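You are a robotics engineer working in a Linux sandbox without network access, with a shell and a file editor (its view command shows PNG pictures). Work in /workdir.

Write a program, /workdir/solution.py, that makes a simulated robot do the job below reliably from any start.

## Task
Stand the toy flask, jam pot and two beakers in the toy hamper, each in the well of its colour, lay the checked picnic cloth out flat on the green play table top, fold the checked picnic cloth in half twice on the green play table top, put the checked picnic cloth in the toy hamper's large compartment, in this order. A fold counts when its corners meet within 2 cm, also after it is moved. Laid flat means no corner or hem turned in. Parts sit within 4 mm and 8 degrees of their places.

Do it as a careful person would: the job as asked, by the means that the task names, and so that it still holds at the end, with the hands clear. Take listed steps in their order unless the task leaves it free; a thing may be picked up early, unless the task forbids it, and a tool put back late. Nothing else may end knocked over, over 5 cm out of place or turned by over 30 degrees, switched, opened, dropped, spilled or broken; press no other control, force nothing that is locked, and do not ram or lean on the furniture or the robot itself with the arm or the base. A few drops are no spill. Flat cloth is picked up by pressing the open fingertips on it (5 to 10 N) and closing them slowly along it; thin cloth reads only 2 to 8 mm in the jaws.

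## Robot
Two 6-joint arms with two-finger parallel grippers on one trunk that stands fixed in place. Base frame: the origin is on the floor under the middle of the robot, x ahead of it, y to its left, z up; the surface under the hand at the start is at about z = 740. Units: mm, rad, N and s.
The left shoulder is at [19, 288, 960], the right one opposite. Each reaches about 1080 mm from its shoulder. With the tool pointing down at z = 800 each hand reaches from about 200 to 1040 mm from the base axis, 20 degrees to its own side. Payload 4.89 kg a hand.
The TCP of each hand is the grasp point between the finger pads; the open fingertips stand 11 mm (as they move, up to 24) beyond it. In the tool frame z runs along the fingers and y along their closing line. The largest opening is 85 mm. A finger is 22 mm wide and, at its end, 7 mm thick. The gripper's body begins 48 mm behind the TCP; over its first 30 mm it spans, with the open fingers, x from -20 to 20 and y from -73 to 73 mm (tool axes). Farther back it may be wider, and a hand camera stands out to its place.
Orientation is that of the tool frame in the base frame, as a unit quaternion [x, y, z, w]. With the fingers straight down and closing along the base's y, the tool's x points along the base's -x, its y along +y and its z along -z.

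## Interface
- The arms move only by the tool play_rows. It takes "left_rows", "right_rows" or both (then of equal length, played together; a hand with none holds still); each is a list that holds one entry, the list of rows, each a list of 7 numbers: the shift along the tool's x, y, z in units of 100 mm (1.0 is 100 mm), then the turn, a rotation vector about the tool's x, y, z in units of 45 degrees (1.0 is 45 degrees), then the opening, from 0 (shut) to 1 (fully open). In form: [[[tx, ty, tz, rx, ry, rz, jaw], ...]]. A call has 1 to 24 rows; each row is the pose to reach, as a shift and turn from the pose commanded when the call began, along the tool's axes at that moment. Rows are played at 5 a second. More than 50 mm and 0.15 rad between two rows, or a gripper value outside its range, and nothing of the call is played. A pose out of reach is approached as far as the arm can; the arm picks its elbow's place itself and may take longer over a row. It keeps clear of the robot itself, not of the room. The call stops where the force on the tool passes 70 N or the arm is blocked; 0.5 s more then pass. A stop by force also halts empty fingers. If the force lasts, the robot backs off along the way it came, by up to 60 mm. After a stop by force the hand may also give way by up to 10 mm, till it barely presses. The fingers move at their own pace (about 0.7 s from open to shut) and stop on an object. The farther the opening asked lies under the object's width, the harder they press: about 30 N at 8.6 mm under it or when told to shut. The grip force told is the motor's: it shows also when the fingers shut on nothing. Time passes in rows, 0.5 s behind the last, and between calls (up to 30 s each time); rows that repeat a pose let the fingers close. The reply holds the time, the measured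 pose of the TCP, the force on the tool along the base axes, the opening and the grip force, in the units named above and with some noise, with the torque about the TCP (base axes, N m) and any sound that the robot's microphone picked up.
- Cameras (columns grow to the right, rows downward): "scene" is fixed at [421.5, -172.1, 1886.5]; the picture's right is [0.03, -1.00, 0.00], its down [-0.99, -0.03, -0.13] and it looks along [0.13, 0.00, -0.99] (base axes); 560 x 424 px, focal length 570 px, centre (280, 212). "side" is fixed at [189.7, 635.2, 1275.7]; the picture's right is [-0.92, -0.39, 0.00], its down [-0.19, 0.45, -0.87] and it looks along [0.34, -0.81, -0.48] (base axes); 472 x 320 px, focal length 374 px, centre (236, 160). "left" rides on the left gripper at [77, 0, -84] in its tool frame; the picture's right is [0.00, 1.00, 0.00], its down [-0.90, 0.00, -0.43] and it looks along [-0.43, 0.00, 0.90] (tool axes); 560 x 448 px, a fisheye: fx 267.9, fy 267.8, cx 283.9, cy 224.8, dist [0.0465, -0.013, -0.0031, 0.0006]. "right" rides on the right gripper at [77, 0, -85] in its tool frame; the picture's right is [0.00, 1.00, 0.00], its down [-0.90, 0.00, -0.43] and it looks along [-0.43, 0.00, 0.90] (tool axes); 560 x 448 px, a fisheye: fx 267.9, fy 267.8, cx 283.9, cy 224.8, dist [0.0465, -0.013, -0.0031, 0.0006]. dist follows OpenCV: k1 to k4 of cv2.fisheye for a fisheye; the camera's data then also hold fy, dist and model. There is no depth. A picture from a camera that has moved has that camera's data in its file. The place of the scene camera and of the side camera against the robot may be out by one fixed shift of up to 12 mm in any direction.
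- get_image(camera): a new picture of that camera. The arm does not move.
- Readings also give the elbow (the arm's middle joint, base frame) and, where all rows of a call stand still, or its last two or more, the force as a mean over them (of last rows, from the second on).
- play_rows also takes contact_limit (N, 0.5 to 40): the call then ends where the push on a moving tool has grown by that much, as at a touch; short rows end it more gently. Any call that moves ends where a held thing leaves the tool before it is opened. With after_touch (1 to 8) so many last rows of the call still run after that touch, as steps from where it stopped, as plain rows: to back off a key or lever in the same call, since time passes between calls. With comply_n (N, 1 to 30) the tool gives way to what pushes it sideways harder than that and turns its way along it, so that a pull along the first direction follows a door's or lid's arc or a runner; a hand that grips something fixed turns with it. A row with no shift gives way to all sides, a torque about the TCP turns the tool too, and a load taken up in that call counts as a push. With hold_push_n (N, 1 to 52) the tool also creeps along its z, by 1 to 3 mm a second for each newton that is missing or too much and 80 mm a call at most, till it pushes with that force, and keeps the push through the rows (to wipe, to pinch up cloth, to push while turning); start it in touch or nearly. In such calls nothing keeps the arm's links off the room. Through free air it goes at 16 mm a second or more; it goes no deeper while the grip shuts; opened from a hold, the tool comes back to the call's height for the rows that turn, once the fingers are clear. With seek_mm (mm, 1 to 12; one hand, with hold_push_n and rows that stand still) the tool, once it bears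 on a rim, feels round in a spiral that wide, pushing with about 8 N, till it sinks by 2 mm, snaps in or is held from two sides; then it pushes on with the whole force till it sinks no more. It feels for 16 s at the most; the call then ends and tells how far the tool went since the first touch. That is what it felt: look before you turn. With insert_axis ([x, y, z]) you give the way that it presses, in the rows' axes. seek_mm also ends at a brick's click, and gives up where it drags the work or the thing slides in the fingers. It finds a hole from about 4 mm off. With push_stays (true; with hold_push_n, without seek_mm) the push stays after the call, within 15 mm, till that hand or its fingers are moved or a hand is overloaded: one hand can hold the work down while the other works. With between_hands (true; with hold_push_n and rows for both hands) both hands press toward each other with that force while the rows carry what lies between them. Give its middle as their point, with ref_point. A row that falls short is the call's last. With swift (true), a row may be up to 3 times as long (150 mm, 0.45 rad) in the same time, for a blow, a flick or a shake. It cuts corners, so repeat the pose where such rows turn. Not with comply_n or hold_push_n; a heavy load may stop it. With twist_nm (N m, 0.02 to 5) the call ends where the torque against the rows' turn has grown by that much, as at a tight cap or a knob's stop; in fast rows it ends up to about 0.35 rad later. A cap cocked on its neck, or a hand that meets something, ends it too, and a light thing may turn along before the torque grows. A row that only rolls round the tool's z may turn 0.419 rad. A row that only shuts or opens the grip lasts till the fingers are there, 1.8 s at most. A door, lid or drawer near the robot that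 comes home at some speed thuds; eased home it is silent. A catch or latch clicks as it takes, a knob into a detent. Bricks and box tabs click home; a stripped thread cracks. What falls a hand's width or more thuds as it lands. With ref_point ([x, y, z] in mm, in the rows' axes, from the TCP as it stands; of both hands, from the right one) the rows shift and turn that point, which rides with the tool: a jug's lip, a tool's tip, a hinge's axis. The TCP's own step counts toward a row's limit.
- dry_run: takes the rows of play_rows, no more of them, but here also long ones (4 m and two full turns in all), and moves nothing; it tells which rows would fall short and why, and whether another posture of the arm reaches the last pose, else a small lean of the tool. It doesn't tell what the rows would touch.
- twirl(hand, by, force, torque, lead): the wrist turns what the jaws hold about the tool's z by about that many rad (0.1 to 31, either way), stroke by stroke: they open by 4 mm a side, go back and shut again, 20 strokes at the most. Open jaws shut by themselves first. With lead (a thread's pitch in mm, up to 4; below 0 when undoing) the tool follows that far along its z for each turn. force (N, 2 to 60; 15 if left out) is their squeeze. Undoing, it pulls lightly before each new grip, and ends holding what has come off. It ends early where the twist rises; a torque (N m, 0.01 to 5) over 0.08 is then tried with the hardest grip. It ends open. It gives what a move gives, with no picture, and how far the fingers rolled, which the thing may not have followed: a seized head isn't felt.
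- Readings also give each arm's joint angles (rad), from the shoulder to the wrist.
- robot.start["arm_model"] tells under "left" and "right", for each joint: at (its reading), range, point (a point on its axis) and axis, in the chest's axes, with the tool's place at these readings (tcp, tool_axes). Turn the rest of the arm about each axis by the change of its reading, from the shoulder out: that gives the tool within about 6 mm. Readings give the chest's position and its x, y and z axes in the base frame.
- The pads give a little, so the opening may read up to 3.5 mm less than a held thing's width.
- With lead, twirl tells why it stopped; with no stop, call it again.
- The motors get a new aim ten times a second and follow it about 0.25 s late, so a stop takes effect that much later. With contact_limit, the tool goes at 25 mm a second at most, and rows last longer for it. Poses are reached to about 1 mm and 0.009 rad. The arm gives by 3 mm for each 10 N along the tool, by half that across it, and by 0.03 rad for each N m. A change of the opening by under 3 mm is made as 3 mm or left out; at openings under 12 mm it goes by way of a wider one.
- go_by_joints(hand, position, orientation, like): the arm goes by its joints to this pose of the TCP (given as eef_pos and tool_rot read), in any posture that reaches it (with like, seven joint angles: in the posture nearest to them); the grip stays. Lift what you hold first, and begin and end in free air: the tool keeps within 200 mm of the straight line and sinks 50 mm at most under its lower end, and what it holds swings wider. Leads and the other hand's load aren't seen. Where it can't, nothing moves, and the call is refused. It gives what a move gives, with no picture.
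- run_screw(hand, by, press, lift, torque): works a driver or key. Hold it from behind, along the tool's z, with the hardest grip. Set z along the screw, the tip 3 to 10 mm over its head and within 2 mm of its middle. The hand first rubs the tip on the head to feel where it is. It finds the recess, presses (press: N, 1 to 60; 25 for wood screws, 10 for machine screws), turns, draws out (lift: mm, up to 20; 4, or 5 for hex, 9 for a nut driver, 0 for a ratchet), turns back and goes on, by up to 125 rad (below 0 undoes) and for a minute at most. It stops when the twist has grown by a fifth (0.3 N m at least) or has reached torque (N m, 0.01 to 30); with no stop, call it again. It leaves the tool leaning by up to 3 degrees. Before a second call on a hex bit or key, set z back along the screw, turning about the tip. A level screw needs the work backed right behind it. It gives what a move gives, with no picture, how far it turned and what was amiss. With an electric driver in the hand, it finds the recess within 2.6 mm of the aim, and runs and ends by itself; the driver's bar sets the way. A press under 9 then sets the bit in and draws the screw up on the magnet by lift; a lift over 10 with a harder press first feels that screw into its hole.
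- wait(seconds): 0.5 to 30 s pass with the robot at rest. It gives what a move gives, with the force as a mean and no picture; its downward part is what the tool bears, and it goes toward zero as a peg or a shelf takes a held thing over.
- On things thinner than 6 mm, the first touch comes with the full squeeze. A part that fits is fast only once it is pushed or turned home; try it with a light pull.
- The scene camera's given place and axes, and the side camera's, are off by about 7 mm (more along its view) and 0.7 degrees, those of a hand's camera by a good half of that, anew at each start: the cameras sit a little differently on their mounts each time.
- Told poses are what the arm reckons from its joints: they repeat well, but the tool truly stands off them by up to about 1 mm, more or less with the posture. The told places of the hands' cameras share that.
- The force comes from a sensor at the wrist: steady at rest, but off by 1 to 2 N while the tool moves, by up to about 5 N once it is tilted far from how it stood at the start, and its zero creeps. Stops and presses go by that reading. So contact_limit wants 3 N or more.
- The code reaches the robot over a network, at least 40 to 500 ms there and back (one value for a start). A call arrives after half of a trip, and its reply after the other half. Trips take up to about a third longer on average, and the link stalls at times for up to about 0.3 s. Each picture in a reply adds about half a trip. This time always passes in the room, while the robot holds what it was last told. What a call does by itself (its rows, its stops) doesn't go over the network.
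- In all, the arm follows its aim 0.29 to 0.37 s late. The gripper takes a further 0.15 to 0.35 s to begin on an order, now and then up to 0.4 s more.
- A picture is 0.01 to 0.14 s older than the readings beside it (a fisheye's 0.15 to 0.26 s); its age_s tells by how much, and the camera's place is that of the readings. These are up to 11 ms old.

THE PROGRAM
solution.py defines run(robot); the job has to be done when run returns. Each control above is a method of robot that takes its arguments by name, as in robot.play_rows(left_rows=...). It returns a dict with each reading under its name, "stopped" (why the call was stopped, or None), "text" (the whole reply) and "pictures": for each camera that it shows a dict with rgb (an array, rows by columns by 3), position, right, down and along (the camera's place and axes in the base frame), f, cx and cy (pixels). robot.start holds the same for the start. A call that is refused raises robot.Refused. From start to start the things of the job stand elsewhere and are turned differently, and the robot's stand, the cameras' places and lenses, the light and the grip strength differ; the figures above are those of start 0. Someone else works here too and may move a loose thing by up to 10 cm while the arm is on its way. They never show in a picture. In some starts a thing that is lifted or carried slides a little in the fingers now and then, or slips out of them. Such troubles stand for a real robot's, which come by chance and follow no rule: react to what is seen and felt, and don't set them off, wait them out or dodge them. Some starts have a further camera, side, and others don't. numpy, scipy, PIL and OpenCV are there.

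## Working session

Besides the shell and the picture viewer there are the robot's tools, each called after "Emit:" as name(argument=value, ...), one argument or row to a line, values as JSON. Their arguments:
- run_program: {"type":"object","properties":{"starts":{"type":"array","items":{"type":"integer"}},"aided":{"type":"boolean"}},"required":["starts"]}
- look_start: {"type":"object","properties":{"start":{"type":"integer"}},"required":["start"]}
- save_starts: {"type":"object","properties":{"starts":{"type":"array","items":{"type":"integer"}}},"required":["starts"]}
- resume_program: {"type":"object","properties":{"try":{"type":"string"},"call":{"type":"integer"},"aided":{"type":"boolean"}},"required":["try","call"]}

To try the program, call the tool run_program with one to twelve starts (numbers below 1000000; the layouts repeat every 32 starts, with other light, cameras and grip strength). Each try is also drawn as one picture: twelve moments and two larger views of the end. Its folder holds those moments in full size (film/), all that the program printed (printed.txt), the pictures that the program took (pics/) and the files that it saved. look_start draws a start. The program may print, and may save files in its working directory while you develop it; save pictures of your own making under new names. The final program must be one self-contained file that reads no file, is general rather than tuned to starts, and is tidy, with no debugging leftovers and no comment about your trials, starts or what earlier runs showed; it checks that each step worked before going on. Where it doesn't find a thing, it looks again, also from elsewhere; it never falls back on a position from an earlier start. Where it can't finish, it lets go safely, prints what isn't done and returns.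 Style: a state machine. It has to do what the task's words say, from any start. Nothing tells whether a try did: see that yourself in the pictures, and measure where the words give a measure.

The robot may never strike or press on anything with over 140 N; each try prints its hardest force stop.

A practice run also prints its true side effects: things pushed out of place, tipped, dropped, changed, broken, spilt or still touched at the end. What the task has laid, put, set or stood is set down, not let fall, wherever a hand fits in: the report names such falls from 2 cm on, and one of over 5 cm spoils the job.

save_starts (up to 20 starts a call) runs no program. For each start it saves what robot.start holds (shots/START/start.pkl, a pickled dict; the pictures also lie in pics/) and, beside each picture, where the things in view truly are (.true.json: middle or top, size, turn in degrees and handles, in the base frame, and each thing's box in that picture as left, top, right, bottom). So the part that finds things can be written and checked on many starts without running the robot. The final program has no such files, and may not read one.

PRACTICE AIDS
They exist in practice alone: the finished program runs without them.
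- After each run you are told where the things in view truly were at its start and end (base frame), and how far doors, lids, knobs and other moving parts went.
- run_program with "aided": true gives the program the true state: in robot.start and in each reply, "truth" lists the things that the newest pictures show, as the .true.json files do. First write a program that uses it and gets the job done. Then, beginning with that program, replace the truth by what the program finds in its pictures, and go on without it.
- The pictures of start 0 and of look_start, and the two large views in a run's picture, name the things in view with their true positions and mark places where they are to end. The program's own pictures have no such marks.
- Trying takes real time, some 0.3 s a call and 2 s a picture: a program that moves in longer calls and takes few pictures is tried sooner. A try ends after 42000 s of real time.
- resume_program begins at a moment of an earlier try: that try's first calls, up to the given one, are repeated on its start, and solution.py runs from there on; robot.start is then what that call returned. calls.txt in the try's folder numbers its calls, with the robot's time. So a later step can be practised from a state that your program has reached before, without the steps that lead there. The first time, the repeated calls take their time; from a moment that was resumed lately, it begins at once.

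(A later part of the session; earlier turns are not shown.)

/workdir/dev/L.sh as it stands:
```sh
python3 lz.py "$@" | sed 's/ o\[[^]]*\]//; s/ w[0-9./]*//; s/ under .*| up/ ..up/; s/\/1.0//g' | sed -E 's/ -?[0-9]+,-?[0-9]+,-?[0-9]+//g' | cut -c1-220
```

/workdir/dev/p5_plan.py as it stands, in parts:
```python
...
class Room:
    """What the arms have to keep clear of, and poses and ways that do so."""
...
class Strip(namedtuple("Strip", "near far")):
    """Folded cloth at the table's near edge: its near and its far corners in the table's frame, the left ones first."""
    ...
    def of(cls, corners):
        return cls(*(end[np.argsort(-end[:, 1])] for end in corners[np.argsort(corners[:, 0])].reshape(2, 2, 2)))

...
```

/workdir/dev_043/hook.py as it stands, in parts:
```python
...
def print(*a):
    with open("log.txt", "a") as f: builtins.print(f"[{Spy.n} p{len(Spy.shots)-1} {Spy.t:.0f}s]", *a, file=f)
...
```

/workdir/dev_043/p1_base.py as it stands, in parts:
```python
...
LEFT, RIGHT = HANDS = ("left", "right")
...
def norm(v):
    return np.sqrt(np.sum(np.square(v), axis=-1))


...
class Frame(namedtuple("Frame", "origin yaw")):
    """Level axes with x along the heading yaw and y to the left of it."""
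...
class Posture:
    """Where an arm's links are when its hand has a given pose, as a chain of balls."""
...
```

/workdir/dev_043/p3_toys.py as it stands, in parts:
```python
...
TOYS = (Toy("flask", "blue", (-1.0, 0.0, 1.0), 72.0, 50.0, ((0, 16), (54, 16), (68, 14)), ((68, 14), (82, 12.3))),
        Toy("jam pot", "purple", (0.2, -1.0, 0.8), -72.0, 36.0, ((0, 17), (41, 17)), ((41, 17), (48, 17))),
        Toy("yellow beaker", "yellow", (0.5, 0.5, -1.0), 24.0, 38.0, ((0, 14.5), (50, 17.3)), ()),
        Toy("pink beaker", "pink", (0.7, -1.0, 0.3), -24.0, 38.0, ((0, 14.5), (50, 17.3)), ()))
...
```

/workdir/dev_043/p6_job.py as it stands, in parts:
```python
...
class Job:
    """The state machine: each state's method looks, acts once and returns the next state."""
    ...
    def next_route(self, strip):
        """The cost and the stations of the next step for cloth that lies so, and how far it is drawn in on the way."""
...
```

```bash
cd /workdir/dev; sh L.sh 043 96 132 101 137 140 97 | sed 's/ !! stopped in row.*/ !!/' | cut -c1-200
```

```text
--- 96 >p25 .23^59
114s LAY 1  c0.5 @120 >p29 .27^39
167s LAY -/0.9 -/0.0  c1.6 @0 str184 >p34 .27^43
231s LAY -/0.3 2/0.3  c0.7 @0 str154 >p39 .27^40
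290s LAY -/0.9  c0.5 @149 >p43 .39^42
348s LAY -/0.5 -/0.0  c2.1 @0 str184 >p48 .56^32
432s LAY 0  c0.4 @149 >p53 .37^35
490s LAY 0/0.6 -/0.3  c1.5 @0 str209 >p58 .75^25 P-- >p59 .78^23 P01 >p61 .82^19 227 u10 z10 P-0 >p63 .83^18 227 u9 z10
620s LAY 2 1  c4.0 @-91 >p66 .89^20 264 u12 z9 P-- >p68 .97^10 285 u8 z9 U3:8 >p70 .97^10 286 u8 z9 U0:7 >p72 .97^11 287 u7 z9
738s FOLD1 c0.3 @0 >p74 .52^12 S14 b7.0 sl >p77 .5^12 S14 sl >p79 .49^11 S16 !!
926s LAY 0  c0.6 @119 >p90 .38^33
976s LAY 1 0/0.8  c3.1 @-90 str196 >p95 .79^26 P-- >p96 .92^17 280 u11 z9 P12 >p98 .93^12 283 u7 z9 P23 >p100 .95^13 280 u7 z9 P01 >p102 .95^11 287 u6 z9
1123s FOLD1 c0.3 @0 w2.5 >p104 .52^15 S10 b7.0 sl >p107 .5^14 S9 sl >p109 .5^14 S10 !!
1327s Not done: lay the cloth out flat; fold the cloth in half; fold the cloth in half again; put the cloth in the hamper.
--- 132 >p27 .23^76
100s LAY 1/0.9  c0.6 @118 >p31 .37^39
150s LAY 1/0.4 -/0.0  c3.3 @-180 str182 >p36 .34^45
219s LAY -/0.4  c0.8 @104 >p40 .41^37
285s LAY 2 -/0.0  c2.6 @-90 str135 >p45 .58^38
353s LAY 2 1/0.7  c3.7 @0 >p49 .97^9 289 u7 z6
401s FOLD1 c0.4 @0 >p51 .5^9 S7 b8.0 sl >p54 .5^7 S7 sl >p56 .5^7 S9
    ..up p62 0 ^139 | down p64 [2.5, 2.2] ^21 >p67 .26^15 S8 b4.0 sl >p70 .26^14 S8 sl >p72 .26^11 S8
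    under p76 [57.2, 62.3] ^11 | shut p78 [6.1, 6.8] ^21 | down p80 [2.9, 5.8] ^36
628s END open 0.26 top 16 [0.84, 0.85, 0.71, 0.92] share 0.25 [141. 141. 143. 152.] unev 5.0 [-7.7 -3.7] S12
--- 101 >p25 .21^63
94s LAY 1  c0.7 @120 >p29 .31^48
145s LAY 3  c1.0 @119 >p33 .46^38
196s LAY 3/0.0 -/0.0  c3.2 @89 str195 >p38 .55^28
257s LAY 3/0.3 -/0.0  c2.8 @-179 str190 >p43 .73^27
314s LAY 3/0.2 -/0.7  c5.0 @75 str123 >p46 .75^22 P-2E >p47 .81^22 209 u12 z15 P2- >p49 .8^20 210 u9 z9 P01 >p51 .82^19 208 u9 z4
434s LAY 1 0  c7.0 @-89 >p54 .93^18 281 u10 z9 P12 >p56 .95^18 284 u11 z9 U3:11 >p58 .96^9 286 u10 z9
516s FOLD1 c0.9 @0 >p60 .49^16 S8 b13.0
555s LAY 0  c0.9 @119 >p66 .41^33
602s LAY -/0.3 -/0.0  c3.4 @90 str277 >p71 .55^21
656s LAY 1 -/0.0  c3.6 @-89 str149 >p76 .76^27 P0-:40 >p77 .76^22 P2- >p78 .77^25 P-0 >p80 .81^25 220 u12 z8 P12 >p82 .83^25 224 u13 z9
784s LAY 3 2/0.9  c3.6 @0 >p85 .88^25 254 u20 z14 P12 >p86 .93^20 283 u18 z14 P-3 >p87 .94^14 282 u8 z14 P12 >p89 .95^14 289 u6 z14
888s FOLD1 c0.7 @0 >p91 .49^16 S12 b7.0 sl >p94 .5^16 S13 sl >p96 .5^16 S13
    ..up p102 0 ^141 | down p104 [2.1, 2.1] ^23 >p107 .26^21 S9 b7.0 sl >p110 .27^21 S9 sl >p112 .26^16 S9 !!
1147s Not done: lay the cloth out flat; fold the cloth in half; fold the cloth in half again; put the cloth in the hamper.
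--- 137 >p27 .25^58
106s LAY -  c0.7 @119 >p31 .35^35
163s LAY 1  c0.8 @119 >p35 .5^34
212s LAY 1 -/0.3  c2.7 @-90 str220 >p40 .75^26 P-- >p41 .8^18 220 u19 z2 P1- >p42 .81^20 218 u19 z1 P21 >p43 .83^21 213 u18 z1
341s LAY 1 2  c4.3 @-91 >p45 .83^31 256 u25 z7 P-- >p46 .86^24 267 u23 z5 P-- >p47 .93^15 278 u18 z7 P21 >p48 .94^15 276 u18 z7 P10 >p49 .94^14 280 u18 z7 P21 >p50 .95^15 279 u16 z7 P03 >p51 .95^14 28
517s LAY 1 0/0.0  c1.5 @0 str194 >p55 .94^21 280 u16 z21 P03 >p56 .97^10 287 u13 z10 U0:6 >p58 .97^10 287 u13 z10 U3:13 >p60 .97^14 287 u8 z14
607s FOLD1 c0.3 @0 >p62 .5^15 S15 b8.0 sl >p65 .51^15 S14 sl >p67 .51^15 S20 !!
788s LAY -  c0.5 @119 >p78 .33^32
839s LAY -  c0.7 @119 >p82 .37^40
905s LAY -/0.9 -/0.0  c2.7 @-90 str211 >p87 .46^27
974s LAY 1  c0.5 @119 >p91 .36^34
1016s LAY -/0.5 -/0.0  c1.7 @-90 str214 >p96 .49^26
1086s LAY 1  c0.5 @119 >p100 .48^34
1133s Not done: lay the cloth out flat; fold the cloth in half; fold the cloth in half again; put the cloth in the hamper.
--- 140 >p25 .23^58
89s LAY 3/0.8  c0.9 @150 >p29 .36^41
138s LAY 1  c0.9 @149 >p33 .57^34
191s LAY 1 -/0.0  c2.9 @-180 str248 >p38 .84^27 226 u37 z6
249s LAY 0 1/0.9  c3.4 @0 >p40 .94^18 282 u14 z5 P30 >p42 .96^18 286 u12 z5 U3:7 >p44 .96^18 287 u13 z5 U1:13 >p46 .96^8 290 u7 z5
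340s FOLD1 c0.5 @0 >p48 .5^15 S5 b12.0 sl >p51 .49^15 S8 sl >p53 .49^17 S11 !!
515s LAY 2  c0.8 @149 >p60 .28^35
562s LAY -  c1.2 @119 >p64 .33^34
617s LAY 1  c0.9 @119 >p68 .58^28
664s LAY - 3  c2.1 @0 >p72 .82^23 260 u27 z4 P-1 >p73 .84^23 270 u26 z3 P-3 >p74 .9^16 260 u9 z1 P-1 >p76 .9^17 264 u11 z2 P10 >p78 .91^17 262 u10 z1 P10 >p80 .91^17 259 u11 z1 U3:11 >p82 .91^17 259 u
820s LAY 1 -  c2.5 @0 >p87 .9^18 245 u14 z2 P-- >p88 .93^18 258 u13 z2 P-1 >p90 .94^17 250 u15 z2 U3:15 >p91 .94^17 251 u14 z2
921s LAY 0 1/0.9  c3.1 @0 >p94 .94^14 271 u10 z1 P03 >p96 .97^9 286 u10 z1 U0:8 >p98 .97^9 287 u10 z1 U3:9 >p100 .96^9 283 u8 z1 P--E >p102 .98^8 284 u10 z1
1031s LAY 1 2  c5.3 @-90 >p105 .95^11 286 u12 z1 U0:8 >p107 .95^11 287 u11 z1 U-:10 >p109 .98^8 291 u9 z1
1106s FOLD1 c0.5 @0 >p111 .49^11 S6 b7.0 sl >p114 .51^12 S8 sl >p116 .5^10 S9 !!
1280s Not done: lay the cloth out flat; fold the cloth in half; fold the cloth in half again; put the cloth in the hamper.
--- 97 >p25 .26^62
96s LAY -/0.8  c0.8 @119 >p29 .5^34
153s LAY 3/0.5 -/0.4  c2.3 @-180 str210 >p34 .7^31
221s LAY 0 1/0.0  c2.6 @0 str198 >p39 .96^14 286 u8 z4 U1:8 >p41 .98^14 290 u7 z4 U3:6 >p43 .98^13 291 u6 z4
308s FOLD1 c0.4 @0 >p45 .49^14 S6 b10.0 sl >p48 .5^14 S6 sl >p50 .5^14 S9
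    ..up p56 0 ^141 | down p58 [2.4, 2.4] ^26 >p61 .27^18 S18x S4x
454s LAY -  c0.6 @119 >p65 .28^33
503s LAY -  c0.7 @119 >p69 .32^36
548s LAY - -/0.0  c2.3 @-180 str206 >p74 .54^33
605s LAY 3  c0.6 @119 >p78 .43^34
649s LAY 3/0.9 -/0.0  c2.1 @74 str205 >p83 .59^35
711s LAY 0 -/0.3  c2.1 @-180 str177 >p88 .78^35 P12:40 >p90 .82^33 250 u16 z7 P-- >p91 .89^17 255 u11 z7 P12:100 >p93 .9^15 270 u12 z7 P23 >p95 .91^14 271 u12 z7 U1:8 >p97 .92^14 268 u12 z7
851s LAY 0 3  c5.6 @-90 >p100 .9^16 281 u13 z8 P12 >p102 .92^15 285 u14 z9 P12 >p104 .93^14 286 u14 z9 P30 >p106 .96^14 282 u7 z9 U-:6 >p108 .96^14 280 u7 z9
975s LAY 0 1  c3.8 @0 >p111 .92^13 280 u18 z3 P3- >p112 .97^13 282 u17 z3 P12 >p113 .97^9 290 u9 z6 U1:9 >p115 .97^9 290 u8 z5
1074s FOLD1 c0.6 @0 >p117 .5^16 S14 b12.0 sl >p120 .5^17 S13 sl >p122 .5^17 >p123 .5^17 S13
    ..up p128 0 ^140 | down p130 [2.0, 2.0] ^22 >p133 .26^15 S14 b3.0 sl >p136 .25^14 S14 sl >p138 .25^14 S15
    under p141 [57.2, 57.2] ^14 | shut p143 [3.6, 6.8] ^18 | down p145 [3.2, 4.4] ^38
1296s END open 0.26 top 21 [0.85, 0.87, 0.82, 0.88] share 0.25 [144. 143. 145. 144.] unev 4.7 [-5.7 -0.1] S14
```

```bash
cd /workdir/dev; cat > fe3.py <<'E'
import time,sys
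exec(''.join(open(f).read() for f in('p1_base.py','p2_vision.py','p3_toys.py','p4_cloth.py','p5_plan.py','p6_job.py')))
np.set_printoptions(precision=1,suppress=True,linewidth=200)
for hx,hy,done,y in ((500,83,3,0),(500,83,2,20),(600,83,3,0),(800,83,3,0)):
  h=Frame(np.array([hx,hy],float),0.); T=Frame(h.origin+[75,-268],0.); job=Job.__new__(Job); job.room=R=Room(T,h); R.stood=list(TOYS); job.cloth_steps_done=done
  half=np.array([149 if done==2 else 74,74.]); c=half*list(product((-1,1),repeat=2))+(half[0]-job.overhang-250,y); cost,route,drawn=job.next_route(Strip.of(c))
  print(hx,hy,done,'%.1f'%cost,drawn)
  for name,part in zip(route._fields,route):
    row=[]
    for s in part:
        a,b=(Posture(k,s[k]).balls for k in HANDS); D=norm(a[:,None]-b)-Posture.RADII[:,None]-Posture.RADII; row.append('%d(%d,%d)'%(D.min(),*np.unravel_index(D.argmin(),D.shape)))
    print('  ',name,' '.join(row), s[LEFT].numbers[3:6],s[RIGHT].numbers[3:6])
E
python3 fe3.py
```

```text
500 83 3 2.4 0
   enter 61(1,0) 61(1,0) 61(1,0) 61(1,0) 2(1,0) [ 0.2  0.2 -0.8] [ 0.  -0.3  0.7]
   shut 9(1,0) 20(1,0) 31(1,0) 43(1,0) 54(1,0) 65(1,0) 76(1,0) 96(1,0) [ 0.2  0.2 -0.8] [ 0.  -0.3  0.7]
   lift 90(1,0) 91(1,0) 94(1,0) 95(1,0) 95(1,0) [ 1.   0.1 -1. ] [-0.9 -0.2  1. ]
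   land 95(1,0) 92(1,0) 89(1,0) 74(5,4) [ 0.2  0.1 -0.5] [ 0.  -0.2  0.5]
   leave 66(5,4) 32(1,0) 64(1,0) 90(1,0) [ 0.2  0.1 -0.5] [ 0.  -0.2  0.5]
500 83 2 2.2 95
   enter 60(0,0) 60(0,0) 60(0,0) 60(0,0) 9(0,0) [-3.   0.1 -0.8] [ 0.  -0.3  0.7]
   shut 17(0,0) 29(0,0) 41(0,0) 52(0,0) 64(0,0) 75(0,0) 86(0,0) 106(0,0) [-3.   0.1 -0.8] [ 0.  -0.3  0.7]
   lift 106(0,0) 109(0,0) 110(0,0) [-1.6  0.  -1.1] [-1.6 -0.   1.1]
   land 109(1,1) 106(1,1) 105(1,1) 104(1,1) [-0.1 -0.4 -0.5] [-3.1 -0.   0.8]
   leave 91(1,1) 59(1,1) 103(1,1) 139(1,1) [-0.1 -0.1 -0.8] [-3.1 -0.   0.8]
600 83 3 1.2 0
   enter 69(1,0) 69(1,0) 69(1,0) 69(1,0) 7(1,0) [ 0.2  0.2 -0.9] [-0.1  0.1  0.8]
   shut 16(1,0) 27(1,0) 38(1,0) 49(1,0) 59(1,0) 70(1,0) 80(1,0) 98(1,0) [ 0.2  0.2 -0.9] [-0.1  0.1  0.8]
   lift 91(1,0) 93(1,0) 95(1,0) 95(1,0) 95(1,0) [ 1.   0.1 -1. ] [-1.   0.1  1. ]
   land 95(1,0) 93(1,0) 90(1,0) 77(5,4) [ 0.2  0.1 -0.5] [-0.1  0.1  0.5]
   leave 69(5,4) 34(1,0) 66(1,0) 92(1,0) [ 0.2  0.1 -0.5] [-0.1  0.1  0.5]
800 83 3 1.1 0
   enter 70(1,0) 70(1,0) 70(1,0) 70(1,0) 8(1,0) [ 0.2  0.2 -0.9] [-0.2  0.2  0.8]
   shut 16(1,0) 27(1,0) 38(1,0) 49(1,0) 59(1,0) 70(1,0) 80(1,0) 98(1,0) [ 0.2  0.2 -0.9] [-0.2  0.2  0.8]
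   lift 91(1,0) 93(1,0) 95(1,0) 95(1,0) 95(1,0) [ 1.   0.1 -1. ] [-1.   0.1  1. ]
   land 95(1,0) 93(1,0) 90(1,0) 76(5,4) [ 0.2  0.1 -0.5] [-0.2  0.1  0.5]
   leave 69(5,4) 34(1,0) 66(1,0) 92(1,0) [ 0.2  0.1 -0.5] [-0.2  0.1  0.5]
```

```bash
cd /workdir; ls dev; wc -l dev/p*.py dev/hook.py; cat dev/b.sh; cat dev/lim.py
```

```text
L.sh
_e.py
_rs.py
a1.py
a10.py
a11.py
a12.py
a13.py
a14.py
a15.py
a2.py
a3.py
a4.py
a5.py
a6.py
a7.py
a8.py
a9.py
b.sh
bl.py
ch.py
cl.png
col.py
crop.py
dr.py
dry.py
dz.py
e.py
e1.py
e2.py
e3.py
e4.py
e5.py
ear.py
ed.py
ed2.py
ed3.py
ed4.py
ed5.py
ed6.py
ed7.py
ed8.py
ed9.py
f1.py
f2.py
f3.py
fake.py
fe.py
fe2.py
fe3.py
fit1.py
fit2.py
flat.py
geo.py
held.py
hems.py
hems2.py
hook.py
lc.sh
ld.py
lg.py
lib0.py
lib1.py
lim.py
ls1.py
lz.py
m.png
m2.png
mont.py
mp.py
nb.py
old
p1_base.py
p2_vision.py
p3_toys.py
p4_cloth.py
p5_plan.py
p6_job.py
pk.py
pp.py
pz.py
r0.py
r1.py
r2.py
r3.py
r4.py
rs.py
sc0.png
sc1.png
sim.py
simx.py
st.py
sum.py
t1.py
t10.py
t11.py
t12.py
t13.py
t2.py
tr.py
vc.py
vs.py
why.py
x1.py
x10.py
x11.py
x12.py
x13.py
x2.py
x3.py
x4.py
x5.py
x9.py
zc.py
zp.py
   309 dev/p1_base.py
   134 dev/p2_vision.py
   177 dev/p3_toys.py
   198 dev/p4_cloth.py
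   444 dev/p5_plan.py
   890 dev/p6_job.py
    15 dev/pk.py
    11 dev/pp.py
    13 dev/pz.py
    48 dev/hook.py
  2239 total
cd /workdir/dev; cat p1_base.py p2_vision.py p3_toys.py p4_cloth.py p5_plan.py p6_job.py $1 hook.py > ../solution.py; python3 -m py_compile ../solution.py

def _see(self, plain=Job.see_cloth):
    state = plain(self)
    if state in (State.LAY_FLAT, State.SMOOTH, State.UNCURL) and Spy.t > (1100 if state is State.LAY_FLAT else 1150) or Spy.t > 1450: return State.DONE
    return state
Job.see_cloth = _see
def _folded(self, cloth, folds, plain=Job.is_folded):
    ok, c = plain(self, cloth, folds), TC()
    if c is not None:
        D = norm(c[:, None] - c); print("SPREAD %.0f" % (D.max() if folds == 2 else min(max(D[0, 1], D[2, 3]), max(D[0, 3], D[1, 2]))), ok)
    return ok
Job.is_folded = _folded
```

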